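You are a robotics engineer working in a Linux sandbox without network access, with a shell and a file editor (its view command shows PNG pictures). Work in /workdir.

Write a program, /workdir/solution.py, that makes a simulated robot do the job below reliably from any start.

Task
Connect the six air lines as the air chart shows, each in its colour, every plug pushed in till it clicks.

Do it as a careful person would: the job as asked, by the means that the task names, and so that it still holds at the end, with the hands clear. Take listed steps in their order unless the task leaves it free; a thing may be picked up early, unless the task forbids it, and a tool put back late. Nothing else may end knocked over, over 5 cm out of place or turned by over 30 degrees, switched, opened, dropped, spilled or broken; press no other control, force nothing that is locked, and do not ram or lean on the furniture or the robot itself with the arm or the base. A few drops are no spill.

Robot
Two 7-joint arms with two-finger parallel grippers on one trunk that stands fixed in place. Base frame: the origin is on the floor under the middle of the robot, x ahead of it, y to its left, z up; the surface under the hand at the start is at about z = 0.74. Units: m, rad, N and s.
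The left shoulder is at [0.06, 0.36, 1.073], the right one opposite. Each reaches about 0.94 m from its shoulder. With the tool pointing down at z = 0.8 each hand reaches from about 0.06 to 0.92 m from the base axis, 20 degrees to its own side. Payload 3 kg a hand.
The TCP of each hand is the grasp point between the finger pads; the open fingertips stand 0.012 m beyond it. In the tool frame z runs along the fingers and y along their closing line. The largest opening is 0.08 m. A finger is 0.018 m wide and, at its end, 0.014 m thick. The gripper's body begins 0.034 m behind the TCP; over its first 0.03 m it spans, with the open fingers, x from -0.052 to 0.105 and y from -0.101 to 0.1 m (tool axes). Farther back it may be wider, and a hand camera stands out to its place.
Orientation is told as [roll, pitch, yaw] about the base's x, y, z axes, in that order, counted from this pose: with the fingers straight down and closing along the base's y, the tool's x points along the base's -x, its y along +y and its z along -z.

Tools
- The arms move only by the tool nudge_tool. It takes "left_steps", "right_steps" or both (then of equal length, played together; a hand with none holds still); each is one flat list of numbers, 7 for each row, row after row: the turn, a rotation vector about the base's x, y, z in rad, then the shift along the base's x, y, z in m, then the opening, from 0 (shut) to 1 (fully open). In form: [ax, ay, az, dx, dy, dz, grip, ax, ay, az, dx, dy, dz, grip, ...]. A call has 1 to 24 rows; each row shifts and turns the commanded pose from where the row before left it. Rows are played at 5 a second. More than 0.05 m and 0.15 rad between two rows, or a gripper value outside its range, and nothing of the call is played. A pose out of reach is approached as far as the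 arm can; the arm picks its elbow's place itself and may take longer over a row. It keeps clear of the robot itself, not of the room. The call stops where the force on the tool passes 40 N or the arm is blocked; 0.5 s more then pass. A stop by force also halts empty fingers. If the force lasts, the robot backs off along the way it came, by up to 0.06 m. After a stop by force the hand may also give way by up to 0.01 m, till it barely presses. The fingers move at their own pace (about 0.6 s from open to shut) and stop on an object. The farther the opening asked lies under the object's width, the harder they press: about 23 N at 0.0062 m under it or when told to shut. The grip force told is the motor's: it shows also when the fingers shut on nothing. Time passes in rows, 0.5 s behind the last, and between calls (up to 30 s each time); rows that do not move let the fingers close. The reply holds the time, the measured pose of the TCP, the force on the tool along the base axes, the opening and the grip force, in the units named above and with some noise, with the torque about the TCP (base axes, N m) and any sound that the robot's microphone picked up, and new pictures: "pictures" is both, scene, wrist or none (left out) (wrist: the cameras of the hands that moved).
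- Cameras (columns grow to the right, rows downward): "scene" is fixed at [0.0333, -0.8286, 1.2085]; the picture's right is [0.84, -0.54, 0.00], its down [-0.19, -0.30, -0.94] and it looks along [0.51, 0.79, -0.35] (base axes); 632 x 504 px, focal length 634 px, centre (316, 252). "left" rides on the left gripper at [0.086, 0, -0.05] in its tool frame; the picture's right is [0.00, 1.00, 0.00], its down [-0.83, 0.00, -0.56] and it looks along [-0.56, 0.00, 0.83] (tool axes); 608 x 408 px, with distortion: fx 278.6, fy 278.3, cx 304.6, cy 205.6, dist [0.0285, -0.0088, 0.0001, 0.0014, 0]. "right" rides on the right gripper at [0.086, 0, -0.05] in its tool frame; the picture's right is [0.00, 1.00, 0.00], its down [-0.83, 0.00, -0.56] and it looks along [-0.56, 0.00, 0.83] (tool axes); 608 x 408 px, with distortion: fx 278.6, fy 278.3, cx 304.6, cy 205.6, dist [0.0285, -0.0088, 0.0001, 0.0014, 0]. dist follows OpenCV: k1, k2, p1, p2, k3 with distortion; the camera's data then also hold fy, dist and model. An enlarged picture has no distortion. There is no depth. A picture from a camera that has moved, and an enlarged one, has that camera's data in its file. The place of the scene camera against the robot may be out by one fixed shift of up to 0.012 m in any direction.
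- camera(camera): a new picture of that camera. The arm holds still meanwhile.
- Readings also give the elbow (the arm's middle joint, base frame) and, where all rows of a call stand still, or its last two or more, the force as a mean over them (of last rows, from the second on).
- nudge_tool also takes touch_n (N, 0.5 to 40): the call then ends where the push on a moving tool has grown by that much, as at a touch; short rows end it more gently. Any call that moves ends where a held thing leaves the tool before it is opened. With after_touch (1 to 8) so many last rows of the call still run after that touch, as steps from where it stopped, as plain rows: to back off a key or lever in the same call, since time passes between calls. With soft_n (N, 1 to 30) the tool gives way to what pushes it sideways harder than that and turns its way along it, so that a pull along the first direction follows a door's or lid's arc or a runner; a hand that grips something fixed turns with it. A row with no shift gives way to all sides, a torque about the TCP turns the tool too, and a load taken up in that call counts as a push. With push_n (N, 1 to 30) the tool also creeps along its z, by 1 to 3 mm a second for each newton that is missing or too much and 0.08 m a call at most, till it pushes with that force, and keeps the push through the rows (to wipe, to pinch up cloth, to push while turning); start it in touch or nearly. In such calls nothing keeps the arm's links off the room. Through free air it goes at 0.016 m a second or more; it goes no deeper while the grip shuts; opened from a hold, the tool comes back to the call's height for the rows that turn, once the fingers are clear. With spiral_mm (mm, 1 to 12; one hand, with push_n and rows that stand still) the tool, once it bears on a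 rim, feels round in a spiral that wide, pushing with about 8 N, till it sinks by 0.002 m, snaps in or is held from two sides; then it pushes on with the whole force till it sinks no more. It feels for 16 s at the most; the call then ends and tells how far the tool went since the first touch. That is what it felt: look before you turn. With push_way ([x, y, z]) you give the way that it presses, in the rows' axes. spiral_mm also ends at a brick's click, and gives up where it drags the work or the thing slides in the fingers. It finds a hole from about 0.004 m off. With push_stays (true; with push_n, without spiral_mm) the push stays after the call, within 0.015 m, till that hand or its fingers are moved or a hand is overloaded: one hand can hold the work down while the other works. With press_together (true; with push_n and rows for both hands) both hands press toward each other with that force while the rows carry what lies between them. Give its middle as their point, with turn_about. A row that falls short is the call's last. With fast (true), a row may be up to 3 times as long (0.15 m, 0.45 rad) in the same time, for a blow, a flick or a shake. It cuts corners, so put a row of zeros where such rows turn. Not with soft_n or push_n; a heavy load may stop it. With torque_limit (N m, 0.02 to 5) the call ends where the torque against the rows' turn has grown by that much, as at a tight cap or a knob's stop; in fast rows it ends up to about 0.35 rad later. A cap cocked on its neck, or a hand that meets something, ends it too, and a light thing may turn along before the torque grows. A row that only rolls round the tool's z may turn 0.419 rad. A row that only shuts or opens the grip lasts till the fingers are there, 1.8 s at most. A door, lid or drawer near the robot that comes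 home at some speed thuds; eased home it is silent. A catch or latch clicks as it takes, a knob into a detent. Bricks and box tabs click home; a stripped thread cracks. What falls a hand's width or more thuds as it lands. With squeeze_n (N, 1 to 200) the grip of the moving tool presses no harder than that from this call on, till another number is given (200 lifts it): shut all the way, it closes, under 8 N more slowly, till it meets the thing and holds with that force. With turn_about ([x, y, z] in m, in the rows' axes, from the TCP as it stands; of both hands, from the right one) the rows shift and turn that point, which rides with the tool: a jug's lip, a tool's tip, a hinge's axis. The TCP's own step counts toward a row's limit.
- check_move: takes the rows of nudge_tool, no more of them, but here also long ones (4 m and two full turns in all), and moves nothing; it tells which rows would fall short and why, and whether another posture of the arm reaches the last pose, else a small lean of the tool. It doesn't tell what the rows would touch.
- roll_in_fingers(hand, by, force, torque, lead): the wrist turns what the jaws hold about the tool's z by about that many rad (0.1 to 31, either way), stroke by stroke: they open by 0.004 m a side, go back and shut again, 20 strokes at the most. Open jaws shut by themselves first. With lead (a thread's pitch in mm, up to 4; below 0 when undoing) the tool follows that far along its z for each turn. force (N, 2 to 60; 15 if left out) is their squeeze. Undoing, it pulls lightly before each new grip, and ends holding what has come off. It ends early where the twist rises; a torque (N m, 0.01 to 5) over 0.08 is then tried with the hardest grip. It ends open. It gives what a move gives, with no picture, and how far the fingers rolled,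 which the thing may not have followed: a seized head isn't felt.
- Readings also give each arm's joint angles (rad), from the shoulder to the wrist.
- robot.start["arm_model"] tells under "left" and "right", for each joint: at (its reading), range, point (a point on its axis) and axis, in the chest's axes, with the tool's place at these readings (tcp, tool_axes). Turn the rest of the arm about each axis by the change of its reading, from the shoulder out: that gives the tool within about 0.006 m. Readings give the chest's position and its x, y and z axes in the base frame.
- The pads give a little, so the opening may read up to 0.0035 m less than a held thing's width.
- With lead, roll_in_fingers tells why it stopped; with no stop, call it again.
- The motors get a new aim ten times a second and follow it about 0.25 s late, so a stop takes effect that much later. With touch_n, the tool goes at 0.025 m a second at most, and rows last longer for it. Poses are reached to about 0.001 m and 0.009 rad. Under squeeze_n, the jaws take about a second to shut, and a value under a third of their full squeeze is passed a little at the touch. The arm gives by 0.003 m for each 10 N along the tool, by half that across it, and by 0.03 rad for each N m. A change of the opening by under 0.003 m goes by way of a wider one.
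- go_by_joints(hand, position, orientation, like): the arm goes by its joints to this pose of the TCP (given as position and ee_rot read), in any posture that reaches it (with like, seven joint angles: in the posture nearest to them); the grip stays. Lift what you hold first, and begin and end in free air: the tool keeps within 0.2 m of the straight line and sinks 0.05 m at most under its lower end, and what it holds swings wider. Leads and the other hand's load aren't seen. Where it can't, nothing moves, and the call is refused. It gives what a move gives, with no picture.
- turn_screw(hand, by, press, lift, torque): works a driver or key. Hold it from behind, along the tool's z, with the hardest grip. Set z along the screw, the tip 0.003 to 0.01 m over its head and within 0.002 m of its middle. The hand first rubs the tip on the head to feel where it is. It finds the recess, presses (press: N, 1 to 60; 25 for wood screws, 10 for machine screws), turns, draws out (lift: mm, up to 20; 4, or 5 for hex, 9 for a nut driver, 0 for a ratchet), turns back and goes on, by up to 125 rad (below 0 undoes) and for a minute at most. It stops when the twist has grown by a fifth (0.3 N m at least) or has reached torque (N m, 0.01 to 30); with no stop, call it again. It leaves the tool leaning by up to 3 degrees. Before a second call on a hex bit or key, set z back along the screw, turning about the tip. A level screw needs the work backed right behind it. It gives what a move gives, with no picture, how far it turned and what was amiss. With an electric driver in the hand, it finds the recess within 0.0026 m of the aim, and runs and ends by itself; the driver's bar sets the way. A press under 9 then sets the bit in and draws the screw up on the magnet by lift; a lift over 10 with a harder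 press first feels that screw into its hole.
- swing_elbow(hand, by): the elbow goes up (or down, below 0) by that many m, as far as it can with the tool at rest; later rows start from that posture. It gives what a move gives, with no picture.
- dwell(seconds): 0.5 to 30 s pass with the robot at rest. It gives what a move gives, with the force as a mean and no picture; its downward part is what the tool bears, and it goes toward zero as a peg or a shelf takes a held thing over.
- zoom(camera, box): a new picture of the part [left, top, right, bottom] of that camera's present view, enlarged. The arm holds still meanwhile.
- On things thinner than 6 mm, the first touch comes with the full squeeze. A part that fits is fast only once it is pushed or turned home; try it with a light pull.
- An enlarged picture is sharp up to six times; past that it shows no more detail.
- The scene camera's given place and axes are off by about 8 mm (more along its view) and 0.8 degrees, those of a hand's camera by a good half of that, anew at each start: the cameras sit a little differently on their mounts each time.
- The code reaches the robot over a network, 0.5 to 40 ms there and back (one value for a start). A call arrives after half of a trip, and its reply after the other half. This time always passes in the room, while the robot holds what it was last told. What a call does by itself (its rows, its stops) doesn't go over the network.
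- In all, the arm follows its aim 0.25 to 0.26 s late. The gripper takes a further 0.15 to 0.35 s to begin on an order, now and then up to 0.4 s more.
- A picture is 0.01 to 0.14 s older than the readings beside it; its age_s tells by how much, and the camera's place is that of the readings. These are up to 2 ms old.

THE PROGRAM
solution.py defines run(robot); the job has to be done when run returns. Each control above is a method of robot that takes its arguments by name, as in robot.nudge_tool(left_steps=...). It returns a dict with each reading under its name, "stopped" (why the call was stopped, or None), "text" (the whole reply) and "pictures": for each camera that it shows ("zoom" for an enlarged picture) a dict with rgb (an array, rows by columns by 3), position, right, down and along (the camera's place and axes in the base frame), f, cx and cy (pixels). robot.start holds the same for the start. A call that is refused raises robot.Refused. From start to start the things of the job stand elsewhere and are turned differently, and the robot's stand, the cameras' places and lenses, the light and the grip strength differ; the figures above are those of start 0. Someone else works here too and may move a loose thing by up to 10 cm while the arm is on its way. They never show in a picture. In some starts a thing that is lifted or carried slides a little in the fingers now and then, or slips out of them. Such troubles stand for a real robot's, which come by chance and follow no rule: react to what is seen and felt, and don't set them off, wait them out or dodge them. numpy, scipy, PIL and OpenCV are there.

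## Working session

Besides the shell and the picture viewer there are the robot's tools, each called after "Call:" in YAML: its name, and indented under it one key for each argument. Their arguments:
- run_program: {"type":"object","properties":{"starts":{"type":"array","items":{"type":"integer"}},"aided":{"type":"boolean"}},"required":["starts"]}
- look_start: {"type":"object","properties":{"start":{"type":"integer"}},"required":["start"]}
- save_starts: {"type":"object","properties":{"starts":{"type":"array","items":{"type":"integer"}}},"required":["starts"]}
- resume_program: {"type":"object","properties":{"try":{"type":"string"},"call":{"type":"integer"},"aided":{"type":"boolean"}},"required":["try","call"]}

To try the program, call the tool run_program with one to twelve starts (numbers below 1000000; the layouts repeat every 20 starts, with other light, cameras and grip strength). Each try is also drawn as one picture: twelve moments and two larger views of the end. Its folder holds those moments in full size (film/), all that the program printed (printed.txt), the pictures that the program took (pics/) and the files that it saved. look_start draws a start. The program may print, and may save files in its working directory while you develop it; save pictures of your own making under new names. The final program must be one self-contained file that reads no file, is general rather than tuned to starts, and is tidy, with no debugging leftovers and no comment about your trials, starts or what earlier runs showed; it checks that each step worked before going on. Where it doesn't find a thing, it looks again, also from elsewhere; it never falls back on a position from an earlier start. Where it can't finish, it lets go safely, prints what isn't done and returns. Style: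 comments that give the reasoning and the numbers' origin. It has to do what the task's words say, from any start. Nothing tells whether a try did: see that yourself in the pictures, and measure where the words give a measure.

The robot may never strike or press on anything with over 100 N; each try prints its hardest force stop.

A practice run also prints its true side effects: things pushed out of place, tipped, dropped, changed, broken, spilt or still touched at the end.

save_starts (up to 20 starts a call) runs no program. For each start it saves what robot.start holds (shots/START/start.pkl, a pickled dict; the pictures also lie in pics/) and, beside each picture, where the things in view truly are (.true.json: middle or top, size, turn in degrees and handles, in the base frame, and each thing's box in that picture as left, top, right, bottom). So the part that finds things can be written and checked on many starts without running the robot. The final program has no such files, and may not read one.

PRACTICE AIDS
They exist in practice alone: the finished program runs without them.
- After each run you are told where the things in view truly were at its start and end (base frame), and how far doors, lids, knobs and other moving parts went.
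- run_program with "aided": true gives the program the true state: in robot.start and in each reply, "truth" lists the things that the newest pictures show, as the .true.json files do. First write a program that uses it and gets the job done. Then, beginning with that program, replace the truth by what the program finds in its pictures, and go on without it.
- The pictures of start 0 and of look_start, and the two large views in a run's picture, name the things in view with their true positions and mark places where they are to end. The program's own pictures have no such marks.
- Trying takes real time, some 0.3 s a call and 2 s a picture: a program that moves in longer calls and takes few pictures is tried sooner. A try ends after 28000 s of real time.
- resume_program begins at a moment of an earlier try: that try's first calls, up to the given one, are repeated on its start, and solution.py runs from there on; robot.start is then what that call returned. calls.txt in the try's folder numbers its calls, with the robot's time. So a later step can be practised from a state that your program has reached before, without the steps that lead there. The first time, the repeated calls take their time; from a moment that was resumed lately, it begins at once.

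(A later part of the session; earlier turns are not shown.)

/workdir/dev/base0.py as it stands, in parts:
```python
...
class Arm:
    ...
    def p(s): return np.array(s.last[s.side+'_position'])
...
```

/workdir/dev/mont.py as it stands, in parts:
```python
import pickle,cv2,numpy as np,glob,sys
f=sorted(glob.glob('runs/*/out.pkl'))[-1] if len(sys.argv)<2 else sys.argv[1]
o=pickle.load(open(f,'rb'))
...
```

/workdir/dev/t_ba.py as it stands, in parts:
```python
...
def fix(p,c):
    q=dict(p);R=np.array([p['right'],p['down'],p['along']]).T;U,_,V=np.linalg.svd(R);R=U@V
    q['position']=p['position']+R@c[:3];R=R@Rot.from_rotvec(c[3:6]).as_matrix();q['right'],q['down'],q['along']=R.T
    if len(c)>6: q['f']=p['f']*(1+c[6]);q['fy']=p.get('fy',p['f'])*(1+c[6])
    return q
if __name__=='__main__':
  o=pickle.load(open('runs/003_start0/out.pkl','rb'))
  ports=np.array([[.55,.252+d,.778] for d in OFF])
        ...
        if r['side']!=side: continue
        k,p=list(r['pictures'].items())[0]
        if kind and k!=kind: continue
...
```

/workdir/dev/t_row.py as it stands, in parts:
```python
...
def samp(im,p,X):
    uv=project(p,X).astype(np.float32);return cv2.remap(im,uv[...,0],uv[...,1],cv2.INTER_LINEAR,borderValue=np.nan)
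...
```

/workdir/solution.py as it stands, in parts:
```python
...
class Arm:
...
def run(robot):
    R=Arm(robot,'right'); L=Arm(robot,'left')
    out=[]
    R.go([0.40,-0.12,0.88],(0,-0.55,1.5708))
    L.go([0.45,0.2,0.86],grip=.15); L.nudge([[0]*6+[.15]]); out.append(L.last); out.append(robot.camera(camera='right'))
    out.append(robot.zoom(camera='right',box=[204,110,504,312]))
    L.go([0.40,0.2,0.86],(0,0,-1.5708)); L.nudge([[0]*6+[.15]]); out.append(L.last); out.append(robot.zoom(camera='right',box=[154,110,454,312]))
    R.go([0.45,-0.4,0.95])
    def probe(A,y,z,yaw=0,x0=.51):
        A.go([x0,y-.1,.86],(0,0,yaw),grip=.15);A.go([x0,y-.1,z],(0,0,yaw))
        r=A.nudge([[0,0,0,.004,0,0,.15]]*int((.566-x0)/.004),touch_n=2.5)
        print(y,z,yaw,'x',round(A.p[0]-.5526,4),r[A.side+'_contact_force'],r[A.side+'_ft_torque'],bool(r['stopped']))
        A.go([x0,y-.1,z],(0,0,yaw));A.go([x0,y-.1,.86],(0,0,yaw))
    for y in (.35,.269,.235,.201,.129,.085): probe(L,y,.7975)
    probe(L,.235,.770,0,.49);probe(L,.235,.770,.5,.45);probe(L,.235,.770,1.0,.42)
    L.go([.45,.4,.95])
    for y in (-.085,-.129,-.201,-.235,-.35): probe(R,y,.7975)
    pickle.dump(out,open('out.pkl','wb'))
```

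```bash
cd /workdir; cat > dev/t_hand.py <<'EOF'
import sys;sys.path.insert(0,'dev')
from t_ba import *
import glob
o=pickle.load(open(sorted(glob.glob('runs/*/out.pkl'))[-1],'rb'))
calR=np.array([1.0,4.0,8.4,-9.5,-2.6,.2])/1000
calL=np.array([0.42,-2.6,8.0,12.8,4.1,2.5])/1000
ims=[]
def grid(im,x0,z0,h,step=.02):
    for k in np.arange(-1,1,step):
        j=int(round((k-x0)/h));i=int(round((z0-k)/h))
        if 0<=j<im.shape[1]: cv2.line(im,(j,0),(j,im.shape[0]),(0,200,200),1);cv2.putText(im,str(round(k*1000)),(j+1,12),0,.35,(0,0,255))
        if 0<=i<im.shape[0]: cv2.line(im,(0,i),(im.shape[1],i),(0,200,200),1);cv2.putText(im,str(round(k*1000)),(1,i-2),0,.35,(0,0,255))
    return im
for a,b,dy in((0,2,0),(3,4,-.04)):
    t=np.array(o[a]['left_position']);p=fix(o[b]['pictures']['zoom'],calR)
    Z,X=np.meshgrid(np.arange(.12,-.02,-.0004),np.arange(-.12,.12,.0004),indexing='ij')
    ims.append(grid(samp(p['rgb'],p,t+np.stack([X,X*0+dy,Z],-1))[:,:,::-1].copy(),-.12,.12,.0004))
top=np.hstack(ims)
o=pickle.load(open('runs/003_start0/out.pkl','rb'));ov=[r for r in o if r['side']=='over']
Y,X=np.meshgrid(np.arange(-.66,.66,.0011),np.arange(.15,-.33,-.0011));W=np.stack([X+.5526,-Y-.1,X*0+.74],-1)
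a=fix(ov[0]['pictures']['right'],calR);b=fix(ov[1]['pictures']['left'],calL)
m=np.where((Y>-.08)[...,None],samp(a['rgb'],a,W),samp(b['rgb'],b,W))[:,:1200,::-1].copy()
cv2.imwrite('v/w.png',np.vstack([top,grid(m,-.66,.15,.0011,.1)]))
EOF
python dev/t_hand.py
```

```text
Traceback (most recent call last):
  File "/workdir/dev/t_hand.py", line 15, in <module>
    t=np.array(o[a]['left_position']);p=fix(o[b]['pictures']['zoom'],calR)
               ~~~~^^^^^^^^^^^^^^^^^
KeyError: 'left_position'
```

View /workdir/v/w.png

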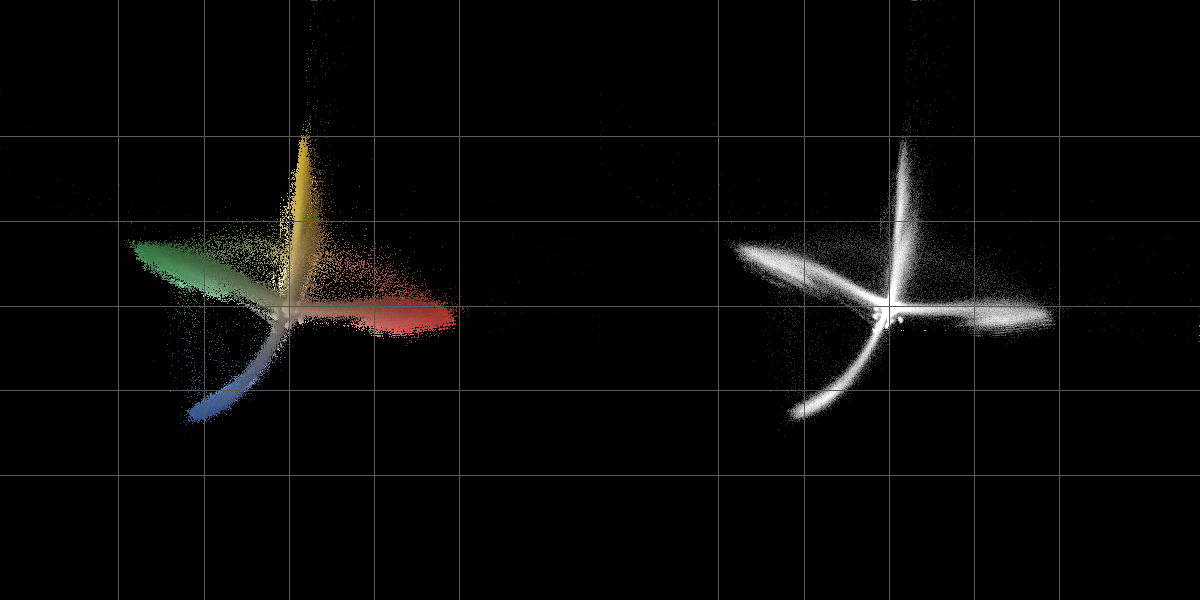

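```bash
cd /workdir; python - <<'EOF'
s=open('solution.py').read()
s=s.replace("*int((.566-x0)/.004)","*min(24,int((.566-x0)/.004))").replace(".7975",".781")
s=s.replace("probe(L,.235,.770,0,.49);probe(L,.235,.770,.5,.45);probe(L,.235,.770,1.0,.42)","probe(L,.35,.7535,0,.49);probe(L,.235,.765,.4,.46);probe(L,.235,.765,.8,.43)")
open('solution.py','w').write(s)
EOF
```

```text
(no output)
```

Call:
run_program:
  starts: [0]

```text
start 0: the program ran to its end; ended at 106 s after 80 calls; force stops 1, the hardest at 40 N; side effects: none; picture: runs/007_start0/film.png
truly, at the start (base frame, m): blue air line middle [0.315, 0.012, 0.744]; blue air plug middle [0.413, 0.034, 0.747], turned -104.0 degrees; blue air plug middle [0.391, -0.053, 0.747], turned -104.0 degrees; red air line middle [0.518, 0.391, 0.744]; red air plug middle [0.617, 0.407, 0.747], turned -108.0 degrees; red air plug middle [0.589, 0.321, 0.747], turned -107.0 degrees; green air line middle [0.415, 0.139, 0.744]; green air plug middle [0.499, 0.194, 0.747], turned -84.0 degrees; green air plug middle [0.508, 0.104, 0.747], turned -84.0 degrees; red air line middle [0.342, -0.308, 0.746]; red air plug middle [0.435, -0.272, 0.747], turned -94.0 degrees; red air plug middle [0.427, -0.353, 0.747], turned -90.0 degrees; green air line middle [0.409, -0.326, 0.744]; green air plug middle [0.509, -0.327, 0.747], turned -118.0 degrees; green air plug middle [0.466, -0.407, 0.747], turned -117.0 degrees; yellow air line middle [0.345, -0.184, 0.744]
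truly, at the end (base frame, m): blue air line middle [0.315, 0.012, 0.744]; blue air plug middle [0.413, 0.034, 0.747], turned -104.0 degrees; blue air plug middle [0.391, -0.053, 0.747], turned -104.0 degrees; red air line middle [0.518, 0.391, 0.744]; red air plug middle [0.617, 0.407, 0.747], turned -108.0 degrees; red air plug middle [0.589, 0.321, 0.747], turned -107.0 degrees; green air line middle [0.415, 0.139, 0.744]; green air plug middle [0.499, 0.194, 0.747], turned -84.0 degrees; green air plug middle [0.508, 0.104, 0.747], turned -84.0 degrees; red air line middle [0.342, -0.308, 0.746]; red air plug middle [0.435, -0.272, 0.747], turned -94.0 degrees; red air plug middle [0.427, -0.353, 0.747], turned -90.0 degrees; green air line middle [0.409, -0.326, 0.744]; green air plug middle [0.509, -0.327, 0.747], turned -118.0 degrees; green air plug middle [0.466, -0.407, 0.747], turned -117.0 degrees; yellow air line middle [0.345, -0.184, 0.744]
0.35 0.781 0 x -0.0086 [-0.4, 0.9, 0.7] [-0.03, -0.02, -0.01] True
0.269 0.781 0 x -0.0082 [-0.8, 1.8, 0.3] [-0.01, 0.0, -0.01] True
0.235 0.781 0 x -0.0153 [-1.2, 0.3, 0.7] [0.01, -0.07, 0.01] True
0.201 0.781 0 x -0.0157 [-1.4, 1.0, 0.5] [0.01, -0.01, -0.04] True
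0.129 0.781 0 x -0.0154 [0.0, 0.9, 0.5] [0.01, -0.01, -0.02] True
0.085 0.781 0 x -0.0155 [-1.7, -0.9, 0.7] [0.0, 0.01, -0.01] True
0.35 0.7535 0 x -0.0396 [-0.6, 1.0, 0.7] [0.02, -0.05, -0.01] True
0.235 0.765 0.4 x -0.0417 [-0.8, 0.6, 0.2] [-0.02, -0.04, 0.01] True
0.235 0.765 0.8 x -0.0692 [-0.4, 0.8, -0.6] [0.07, -0.03, -0.02] True
-0.085 0.781 0 x -0.0154 [0.2, 0.4, -0.7] [-0.03, -0.04, -0.03] True
-0.129 0.781 0 x -0.0155 [0.3, -0.2, -0.4] [0.0, 0.01, 0.01] True
-0.201 0.781 0 x -0.0155 [0.2, 0.2, -0.2] [0.02, 0.0, 0.03] True
-0.235 0.781 0 x -0.0157 [0.8, -0.2, -0.7] [0.02, -0.04, 0.03] True
-0.35 0.781 0 x -0.0086 [-1.0, -0.5, -0.4] [0.02, 0.01, -0.05] True
```

```bash
cd /workdir; python dev/t_hand.py
```

```text
(no output)
```

View /workdir/v/w.png

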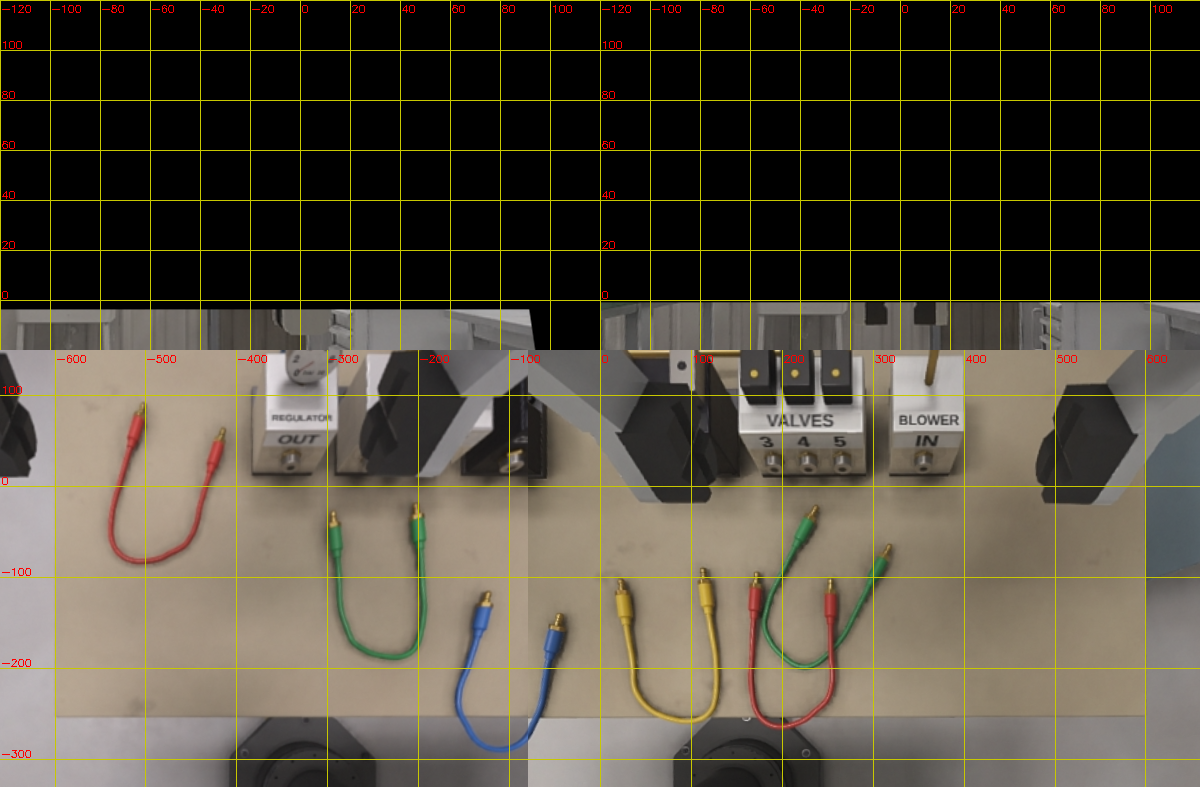

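```bash
cd /workdir
awk '{d=$2-p; p=$2; printf "%s:%.1f ", $1, d}' runs/007_start0/calls.txt; echo; grep -vE "nudge_tool$|camera$|zoom$" runs/007_start0/calls.txt | head
```

```text
1:3.0 2:2.0 3:0.7 4:0.0 5:0.1 6:2.9 7:0.7 8:0.0 9:2.9 10:2.9 11:0.9 12:2.7 13:0.7 14:0.9 15:1.1 16:0.9 17:2.5 18:0.8 19:0.9 20:0.8 21:0.9 22:2.3 23:0.7 24:0.9 25:0.7 26:1.1 27:2.2 28:0.7 29:0.9 30:0.9 31:1.1 32:2.2 33:0.8 34:0.9 35:1.1 36:0.9 37:2.3 38:0.7 39:0.9 40:1.9 41:1.1 42:2.0 43:0.7 44:1.1 45:1.4 46:1.1 47:3.3 48:1.0 49:1.1 50:1.1 51:1.1 52:3.4 53:0.9 54:1.1 55:2.4 56:1.9 57:1.1 58:2.3 59:0.7 60:0.9 61:0.9 62:1.0 63:2.2 64:0.7 65:1.1 66:1.1 67:1.0 68:2.3 69:0.8 70:1.1 71:0.7 72:0.9 73:2.3 74:0.7 75:0.9 76:1.1 77:1.1 78:2.6 79:0.7 80:1.1 
```

```bash
mkdir -p /workdir/src; cd /workdir/src; cat > 1_head.py <<'EOF'
"""Connect six air lines to the ports of a pneumatic test bench.

All geometry is in the bench frame: origin on the bench top under the middle of the row
of port mouths, x into the ports, y along the row to the robot's left, z up; m, rad, N.
"""
import cv2
import numpy as np
from scipy import ndimage
from scipy.optimize import least_squares
from scipy.sparse import csr_matrix
from scipy.sparse.csgraph import dijkstra
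from scipy.spatial.transform import Rotation

# ---- The equipment. Sizes are triangulated from hand-camera pictures of the parts; where
# ---- the equipment stands is measured anew on every run.
PORT_Y = {"REGULATOR OUT": .350, "P": .269, "1": .235, "2": .201,
          "VICE A CLAMP": .129, "VICE A OPEN": .085, "VICE B CLAMP": -.085, "VICE B OPEN": -.129,
          "3": -.201, "4": -.235, "5": -.269, "BLOWER IN": -.350}
PORT_Z = .0352
PORTS = np.array([[0, y, PORT_Z] for y in PORT_Y.values()])
BORE_R = .004
BLOCK_FACE, BLOCK_TOP, BLOCKS_END = .013, .070, .390
BENCH_FRONT, BENCH_SIDE = -.253, .600
BENCH_TOP = .74                      # in the base frame, from the robot's description

# The air chart, row by row: valve port, colour of the line, where it goes to.
CHART = [("P", "blue", "REGULATOR OUT"), ("1", "red", "VICE A CLAMP"), ("2", "green", "VICE A OPEN"),
         ("4", "red", "VICE B CLAMP"), ("3", "green", "VICE B OPEN"), ("5", "yellow", "BLOWER IN")]

# A plug along its axis, from its middle: boot, coloured sleeve, brass hexagon, brass nipple.
BOOT_END, SLEEVE_END, HEX_END, NIPPLE_END, TIP = -.025, -.018, .007, .012, .025
HOSE_R, BOOT_R, SLEEVE_R, NIPPLE_R = .003, .0043, .0065, .003

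# A colour as (log R/G, log G/B) less that of the bench top, which cancels light and colour cast.
TINTS = {"red": (.70, -.05), "green": (-.62, .24), "blue": (-.48, -.58), "yellow": (.08, .70)}
BRASS = (.11, .42)

# ---- The hand. An upright hand is used throughout: tilted, its camera would sweep the hoses.
GRIP_AT = -.009         # the 18 mm fingers on the rear of the sleeve keep the hand off the solenoids
GRIP_DEPTH = .0065      # TCP over the plug's axis: the fingertips stop 1 mm over the bench
NOSE = TIP - GRIP_AT    # the plug's tip ahead of the TCP
OPEN = .024             # 5 mm to spare on either side of a sleeve
AJAR = .019             # lets go between ports 34 mm apart without touching the neighbours
SHOULDER = {"left": np.array([.06, .36]), "right": np.array([.06, -.36])}
REACH = .76             # level distance from the shoulder; the upright hand's limit is 0.79
UPRIGHT = np.diag([-1., 1., -1.])
CAMERA_AT, CAMERA_AXIS = np.array([.086, 0, -.05]), np.array([-.562, 0, .827])


class Mishap(Exception):
    """A step did not work; the job takes a new look and goes on."""


class Stuck(Exception):
    """The job cannot go on."""


def heading(yaw):
    return np.array([np.cos(yaw), np.sin(yaw), 0.])


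def turned(xy, yaw):
    c, s = np.cos(yaw), np.sin(yaw)
    return np.asarray(xy) @ np.array([[c, s], [-s, c]])


def unit(v):
    return v / np.maximum(np.linalg.norm(v, axis=-1, keepdims=True), 1e-9)


def grid(*axes):
    return np.stack(np.meshgrid(*axes, indexing="ij"), -1)


EOF
cat > 2_view.py <<'EOF'
# ---------------------------------------------------------------- pictures

def chroma(rgb):
    log = np.log(np.asarray(rgb, np.float32) + 6)       # the 6 keeps grain in the dark colourless
    return np.stack([log[..., 0] - log[..., 1], log[..., 1] - log[..., 2]], -1)


class View:
    """A hand-camera picture, placed in the bench frame by its hand's calibration."""

    def __init__(self, picture, hand):
        self.hand, self.data = hand, picture
        self.rgb = np.asarray(picture["rgb"], np.float32)
        self.grey = self.rgb.mean(2)
        u, _, v = np.linalg.svd(np.array([picture[k] for k in ("right", "down", "along")], float).T)
        self.axes = u @ v
        self.tints = {}

    def pose(self, calibration=None):
        """The camera's place and axes in the bench frame."""
        c = self.hand.calibration if calibration is None else calibration
        to_bench = Rotation.from_euler("z", -c[3]).as_matrix()
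        place = np.asarray(self.data["position"]) + self.axes @ c[4:7]
        return to_bench @ (place - c[:3]), to_bench @ self.axes @ Rotation.from_rotvec(c[7:]).as_matrix()

    def project(self, points, calibration=None):
        place, axes = self.pose(calibration)
        p, d = (points - place) @ axes, self.data
        depth = np.maximum(p[..., 2], 1e-3)
        x, y = p[..., 0] / depth, p[..., 1] / depth
        k1, k2, p1, p2, _ = d.get("dist", np.zeros(5))
        r2 = np.minimum(x * x + y * y, 3)
        gain = 1 + k1 * r2 + k2 * r2 * r2
        x, y = (x * gain + 2 * p1 * x * y + p2 * (r2 + 2 * x * x),
                y * gain + 2 * p2 * x * y + p1 * (r2 + 2 * y * y))
        # cx and cy count from the picture's corner, array indices from the first pixel's middle.
        return np.stack([d["cx"] - .5 + d["f"] * x, d["cy"] - .5 + d.get("fy", d["f"]) * y], -1)

    def sample(self, image, points, outside=0.):
        uv = self.project(points)
        return ndimage.map_coordinates(image, [uv[..., 1], uv[..., 0]], order=1, cval=outside)

    def colours(self, points):
        return np.stack([self.sample(self.rgb[..., k], points, np.nan) for k in range(3)], -1)

    def tint(self, name):
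        """How much each pixel has that colour, 0 to 1. Brass counts as a pale yellow."""
        if name not in self.tints:
            want = np.array(BRASS if name == "brass" else TINTS[name], np.float32)
            c = chroma(cv2.GaussianBlur(self.rgb, (0, 0), .6)) - self.hand.bench_tint
            along = c @ unit(want)
            cosine = along / np.maximum(np.linalg.norm(c, axis=2), 1e-6)
            self.tints[name] = (np.clip((along / np.linalg.norm(want) - .25) / .4, 0, 1)
                                * np.clip((cosine - .75) / .12, 0, 1)).astype(np.float32)
        return self.tints[name]


# ---------------------------------------------------------------- finding the ports

def find_row(views):
    """Rough place (x, y, yaw) of the port row, from the two black vices on the light bench."""
    side = np.array([1, -1, 1])
    front = grid([BLOCK_FACE], np.linspace(.07, .145, 6), [.012, .055]).reshape(-1, 3)
    top = grid([.02, .035], np.linspace(.07, .145, 4), [BLOCK_TOP]).reshape(-1, 3)
    light = np.array([[-.012, .075, 0], [-.012, .11, 0], [-.012, .145, 0], [.03, .01, 0], [.02, .195, .066],
                      [.02, .235, .066], [.02, .275, .066], [.02, .33, .066], [.02, .37, .066]])
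    dark, light = np.vstack([front, top, front * side, top * side]), np.vstack([light, light * side])
    places = grid(np.arange(.40, .85, .005), np.arange(-.3, .3, .005), [0.]).reshape(-1, 1, 3)
    darkness = [np.clip(2.2 - 4 * v.grey / np.median(v.grey), 0, 1) for v in views]

    def mean_darkness(points):
        seen = np.array([v.sample(d, places + points, np.nan) for v, d in zip(views, darkness)])
        count = np.isfinite(seen).sum(0)
        return np.where(count > 0, np.nansum(seen, 0) / np.maximum(count, 1), .4).mean(1)

    best = (-1,)
    for yaw in np.arange(-.3, .301, .025):
        turn = Rotation.from_euler("z", yaw)
        score = mean_darkness(turn.apply(dark)) - mean_darkness(turn.apply(light))
        best = max(best, (score.max(), *places[score.argmax(), 0, :2], yaw))
    return best[1:] if best[0] > .45 else None


def find_bores(view):
    """Pixel of each port's bore that the view shows, by port number.

    Seen on the plane of the mouths a port is a dark disc in a light ring. The whole row is
    matched first, which tells the ports apart, and then each disc's edge is fitted.
    """
    step, half = .0005, 14
    ys, zs = np.arange(-.40, .40, step), PORT_Z + np.arange(-.04, .04, step)
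    plane = grid([0.], ys, zs)[0]
    flat = view.sample(view.grey, plane, np.nan)
    radius = np.linalg.norm(grid(*[np.arange(-half, half + 1) * step] * 2), axis=2)
    disc = np.clip((radius - BORE_R) / .0008 + .5, 0, 1).astype(np.float32)
    match = cv2.matchTemplate(np.nan_to_num(flat), disc, cv2.TM_CCOEFF_NORMED,
                              mask=(radius < .0072).astype(np.float32))
    match = np.pad(np.nan_to_num(match, posinf=0, neginf=0), half)
    match[ndimage.maximum_filter(np.isnan(flat), 2 * half + 1)] = 0
    near = ndimage.maximum_filter(np.clip(match - .6, 0, None), 11)
    rows = np.round((PORTS[:, 1] - ys[0]) / step).astype(int)
    votes = ndimage.gaussian_filter(sum(near[r - 44:r + 45] for r in rows), 2)
    shift, column = np.unravel_index(votes.argmax(), votes.shape)
    angles, radii = np.arange(32) * np.pi / 16, np.arange(.002, .006, .0001)
    spokes = np.stack([0 * angles, np.cos(angles), np.sin(angles)], 1)
    circle = np.c_[spokes[:, 1:], np.ones(32)]
    found = {}
    for port, row in enumerate(rows + shift - 44):
        corner = np.array([row - 10, max(column - 10, 0)])
        window = match[corner[0]:row + 11, corner[1]:column + 11]
        if window.max() < .75:
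            continue
        centre = plane[tuple(corner + np.unravel_index(window.argmax(), window.shape))].copy()
        for _ in range(2):
            profiles = view.sample(view.grey, centre + spokes[:, None] * radii[:, None])
            rise = np.clip(ndimage.gaussian_filter1d(profiles, 2, axis=1, order=1), 0, None) ** 2
            edge = rise @ radii / (rise.sum(1) + 1e-9)
            fit = np.linalg.lstsq(circle, edge, rcond=None)[0]
            centre[1:] += fit[:2]
        if np.std(circle @ fit - edge) < .0002:
            found[port] = view.project(centre)
    return found


def calibrate(hand, views):
    """Fit the bench's place and the camera's true seat on the hand to the bores in many views.

    The seat is off by several mm, a bore forgives 1 mm. Returns whether the fit holds.
    """
    for _ in range(2):          # the second round finds the bores on the right plane
        sightings = [(v, b) for v in views for b in [find_bores(v)] if len(b) >= 2]
        if len(sightings) < 4:
            return False

        def misses(c):
            pixels = [(v.project(PORTS[list(b)], c) - list(b.values())).ravel() for v, b in sightings]
            return np.concatenate(pixels + [c[4:7] / .05, c[7:] / .05])

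        fit = least_squares(misses, hand.calibration, loss="soft_l1", x_scale=.01)
        fit = least_squares(misses, fit.x, loss="cauchy", f_scale=.3, x_scale=.01)
        hand.calibration = fit.x
    return np.mean(np.abs(fit.fun[:-6]) < .6) > .8 and np.abs(fit.x[4:7]).max() < .025


# ---------------------------------------------------------------- finding plugs and lines

def plug_marks():
    """What a picture should show on and beside a plug.

    Columns: place along the axis, offset toward the camera, offset sideways, whether brass
    (else the line's colour) is looked for, whether it should be there, weight.
    """
    marks = []

    def on(first, last, radius, angles, brass, there, weight):
        points = [(s, radius * np.cos(a), radius * np.sin(a))
                  for s in np.arange(first, last, .002) for a in np.radians(angles)]
        marks.extend((*p, brass, there, weight / len(points)) for p in points)

    def beside(first, last, offsets, brass, weight):
        points = [(s, 0, sign * t) for s in np.arange(first, last, .002) for t in offsets for sign in (1, -1)]
        marks.extend((*p, brass, 0, weight / len(points)) for p in points)

    on(SLEEVE_END + .001, HEX_END, SLEEVE_R, (-66, -45, 0, 45, 66), 0, 1, .30)
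    on(BOOT_END - .008, SLEEVE_END, HOSE_R, (0,), 0, 1, .08)
    on(HEX_END + .001, NIPPLE_END, SLEEVE_R, (-45, -15, 15, 45), 1, 1, .14)
    on(TIP - .007, TIP - .001, NIPPLE_R, (-25, 25), 1, 1, .10)
    beside(SLEEVE_END + .001, HEX_END, (.0072, .0085), 0, .14)
    beside(BOOT_END - .002, SLEEVE_END - .001, (.0058,), 0, .09)
    beside(NIPPLE_END + .005, TIP, (.0055,), 1, .09)
    beside(TIP + .002, TIP + .008, (.001,), 1, .06)
    return np.array(marks)


PLUG_MARKS = plug_marks()


def plug_misses(view, colour, poses, marks=PLUG_MARKS):
    """Weighted differences between a view and plugs at poses (x, y, z, yaw, rise)."""
    poses = np.atleast_2d(poses)
    yaw, rise = poses[:, 3], poses[:, 4]
    axis = np.stack([np.cos(yaw) * np.cos(rise), np.sin(yaw) * np.cos(rise), np.sin(rise)], 1)
    across = unit(np.cross(axis, view.pose()[0] - poses[:, :3]))
    points = poses[:, None, :3] + marks[:, :3] @ np.stack([axis, np.cross(across, axis), across], 1)
    brass = marks[:, 3] > 0
    seen = np.empty(points.shape[:2])
    seen[:, brass] = view.sample(view.tint("brass"), points[:, brass])
    seen[:, ~brass] = view.sample(view.tint(colour), points[:, ~brass])
    return (seen - marks[:, 4]) * np.sqrt(marks[:, 5] / marks[:, 5].sum())


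class Plug:
    def __init__(self, colour, pose, misfit=0., port=None):
        self.colour, self.misfit, self.port = colour, misfit, port
        self.centre, self.yaw, self.rise = np.array(pose[:3]), pose[3], pose[4]
        self.axis = heading(self.yaw) * np.cos(self.rise) + [0, 0, np.sin(self.rise)]
        self.pose = np.array(pose)

    def at(self, s):
        return self.centre + s * self.axis


def find_plugs(view, colour, low, high):
    """The plugs of that colour lying between two corners, best first, taken to lie flat."""
    places = grid(np.arange(low[0], high[0], .003), np.arange(low[1], high[1], .003), [SLEEVE_R]).reshape(-1, 3)
    places = places[view.sample(view.tint(colour), places) > .5]
    if not len(places):
        return []
    poses = np.array([(*p, yaw, 0) for p in places for yaw in np.radians(np.arange(-180, 180, 12))])
    misfit = np.concatenate([(plug_misses(view, colour, part, PLUG_MARKS[::2]) ** 2).sum(1)
                             for part in np.array_split(poses, len(poses) // 4000 + 1)])
    plugs = []
    while misfit.min() < .30 and len(plugs) < 12:
        pose = poses[misfit.argmin()]
        misfit[np.linalg.norm(poses[:, :2] - pose[:2], axis=1) < .011] = 1
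        fit = least_squares(lambda d: plug_misses(view, colour, pose + [d[0] - 1, d[1] - 1, 0, 30 * (d[2] - 1), 0])[0],
                            np.ones(3), diff_step=2e-4, x_scale=.002, max_nfev=15)
        d = fit.x - 1
        plugs.append(Plug(colour, pose + [d[0], d[1], 0, 30 * d[2], 0], 2 * fit.cost))
    kept = []
    for plug in sorted(plugs, key=lambda p: p.misfit):
        if plug.misfit < .22 and all(np.linalg.norm(plug.centre - k.centre) > .012 for k in kept):
            kept.append(plug)
    return kept


def locate_plug(views, guess):
    """The full pose of the plug nearest to a guess, from two close views; None if it isn't there."""
    colour, rays, yaws = guess.colour, [], []
    for view in views:
        found = [p for p in find_plugs(view, colour, guess.centre[:2] - .05, guess.centre[:2] + .05)
                 if np.cos(p.yaw - guess.yaw) > .7]
        if not found:
            return None
        plug = min(found, key=lambda p: np.linalg.norm(p.centre - guess.centre))
        rays.append((view.pose()[0], unit(plug.centre - view.pose()[0])))
        yaws.append(plug.yaw)
    across = [np.eye(3) - np.outer(d, d) for _, d in rays]
    centre = np.linalg.solve(sum(across), sum(a @ place for a, (place, _) in zip(across, rays)))
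    start, scale = np.array([*centre, yaws[-1], 0]), np.array([1, 1, 1, 30, 30])
    fit = least_squares(lambda d: np.concatenate([plug_misses(v, colour, start + scale * (d - 1))[0] for v in views]),
                        np.ones(5), diff_step=1e-4, x_scale=.002, max_nfev=30)
    plug = Plug(colour, start + scale * (fit.x - 1), 2 * fit.cost / len(views))
    return plug if plug.misfit < .2 and 0 < plug.centre[2] < .05 else None


class Line:
    """An air line: its plugs (the left one first, if both show), its course, what lies on it."""

    def __init__(self, plugs, course):
        self.colour, self.plugs, self.course = plugs[0].colour, plugs, course
        self.loose = all(p.port is None for p in plugs)
        self.under = []
        self.plugs.sort(key=self.side)

    def side(self, plug):
        """+1 if the rest of the line lies to this plug's left, else -1."""
        return 1 if turned(self.course.mean(0) - plug.centre[:2], -plug.yaw)[1] > 0 else -1


class Scene:
    """The bench from above, put together from one view of each hand."""
    LOW, HIGH, CELL = np.array([-.34, -.66]), np.array([.20, .66]), .0015

    def __init__(self, views, filled):
        self.views = views
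        cells = grid(*(np.arange(a, b, self.CELL) for a, b in zip(self.LOW, self.HIGH)), [HOSE_R])[:, :, 0]
        self.xy = cells[..., :2]
        left = self.xy[..., 1] > 0
        # The blocks carry brass and the chart has all four colours.
        bench = (self.xy[..., 0] < .012) | (np.abs(self.xy[..., 1]) > BLOCKS_END + .015)
        self.maps = {c: bench * np.where(left, *(v.sample(v.tint(c), cells) for v in views)) for c in TINTS}
        self.lines = []
        for colour in TINTS:
            plugged = [Plug(colour, (-NIPPLE_END, PORT_Y[port], PORT_Z, 0, 0), port=port)
                       for port, c in filled.items() if c == colour]
            self.lines += self.join(plugged + self.loose_plugs(colour, filled))
        for line in self.lines:
            line.under = [other for other in self.lines if self.covers(other, line)]

    def cell(self, xy):
        index = np.round((np.asarray(xy) - self.LOW) / self.CELL).astype(int)
        return tuple(np.moveaxis(np.clip(index, 0, np.array(self.xy.shape[:2]) - 1), -1, 0))

    def shown_at(self, point):
        """Where a point above the bench appears on the map."""
        eye = self.views[0 if point[1] > 0 else 1].pose()[0]
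        return (eye + (point - eye) * (HOSE_R - eye[2]) / (point[2] - eye[2]))[:2]

    def loose_plugs(self, colour, filled):
        found = (find_plugs(self.views[0], colour, (self.LOW[0], -.03), self.HIGH)
                 + find_plugs(self.views[1], colour, self.LOW, (self.HIGH[0], .03)))
        plugs = []
        for plug in sorted(found, key=lambda p: p.misfit):
            x, y = plug.centre[:2]
            on_bench = x > BENCH_FRONT - .04 and abs(y) < BENCH_SIDE + .02 and (x < 0 or abs(y) > BLOCKS_END)
            taken = [p.centre[:2] for p in plugs] + [self.shown_at(np.array([s, PORT_Y[port], PORT_Z]))
                                                     for port in filled for s in (-.005, -.02)]
            if on_bench and all(np.linalg.norm(plug.centre[:2] - t) > .012 for t in taken):
                plugs.append(plug)
        return plugs

    def join(self, plugs):
        """Pair plugs of one colour by the cheapest way along that colour, under others if need be."""
        if not plugs:
            return []
        own, any_colour = self.maps[plugs[0].colour], np.max(list(self.maps.values()), 0)
        usable = ndimage.binary_dilation(any_colour > .3, iterations=4)
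        cost = np.where(own > .4, 2 - ndimage.gaussian_filter(own, 1.5), np.where(any_colour > .4, 5, 15))
        number = np.full(own.shape, -1)
        number[usable] = np.arange(usable.sum())
        pairs = [(number, np.roll(number, step, (0, 1)), np.hypot(*step)) for step in ((1, 0), (0, 1), (1, 1), (1, -1))]
        edges = np.concatenate([np.c_[a[ok], b[ok], cost[ok] * length * self.CELL]
                                for a, b, length in pairs for ok in [(a >= 0) & (b >= 0)]])
        graph = csr_matrix((edges[:, 2], edges[:, :2].T.astype(int)), shape=[usable.sum()] * 2)
        places = self.xy[usable]
        ends = [np.linalg.norm(places - self.shown_at(p.at(BOOT_END)), axis=1).argmin() for p in plugs]
        far, before = dijkstra(graph, directed=False, indices=ends, return_predecessors=True)
        lines, free = [], set(range(len(plugs)))
        links = [(far[i, ends[j]] + plugs[i].misfit + plugs[j].misfit, i, j) for i in free for j in free if i < j]
        for length, i, j in sorted(links):
            # A hose is 0.26 m long, and costs about 1.3 per m where it is in plain view.
            if i in free and j in free and .15 < far[i, ends[j]] < .75:
                way = [ends[j]]
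                while way[-1] != ends[i]:
                    way.append(before[i, way[-1]])
                free -= {i, j}
                lines.append(Line([plugs[i], plugs[j]], np.vstack([self.body(plugs[j]), places[way], self.body(plugs[i])])))
        for i in sorted(free, key=lambda k: plugs[k].misfit):
            # Its mate is hidden, unless this is just a plug-like spot on a line already known.
            known = [line.course for line in lines if line.colour == plugs[i].colour]
            if plugs[i].port or not known or np.linalg.norm(np.vstack(known) - plugs[i].centre[:2], axis=1).min() > .012:
                hose = places[(far[i] < .45) & (own[usable] > .7)][::6]
                lines.append(Line([plugs[i]], np.vstack([self.body(plugs[i]), hose])))
        return lines

    def body(self, plug):
        return np.array([self.shown_at(plug.at(s)) for s in np.arange(BOOT_END, TIP, self.CELL)])

    def covers(self, upper, lower):
        """Whether one line lies across another: where they meet, its colour is the one seen."""
        if upper.colour == lower.colour:
            return False
        gaps = np.linalg.norm(lower.course[:, None] - upper.course, axis=2).min(1)
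        meet = self.cell(lower.course[gaps < .004])
        if not len(meet[0]):
            return False
        brass = np.zeros(len(meet[0]), bool)
        if upper.colour == "yellow":            # the lower line's own brass is no sign of a cover
            for plug in lower.plugs:
                brass |= np.linalg.norm(self.xy[meet] - plug.at(.016)[:2], axis=1) < .012
        return np.sum((self.maps[upper.colour][meet] > self.maps[lower.colour][meet] + .3) & ~brass) >= 2


EOF
```

```text
(no output)
```

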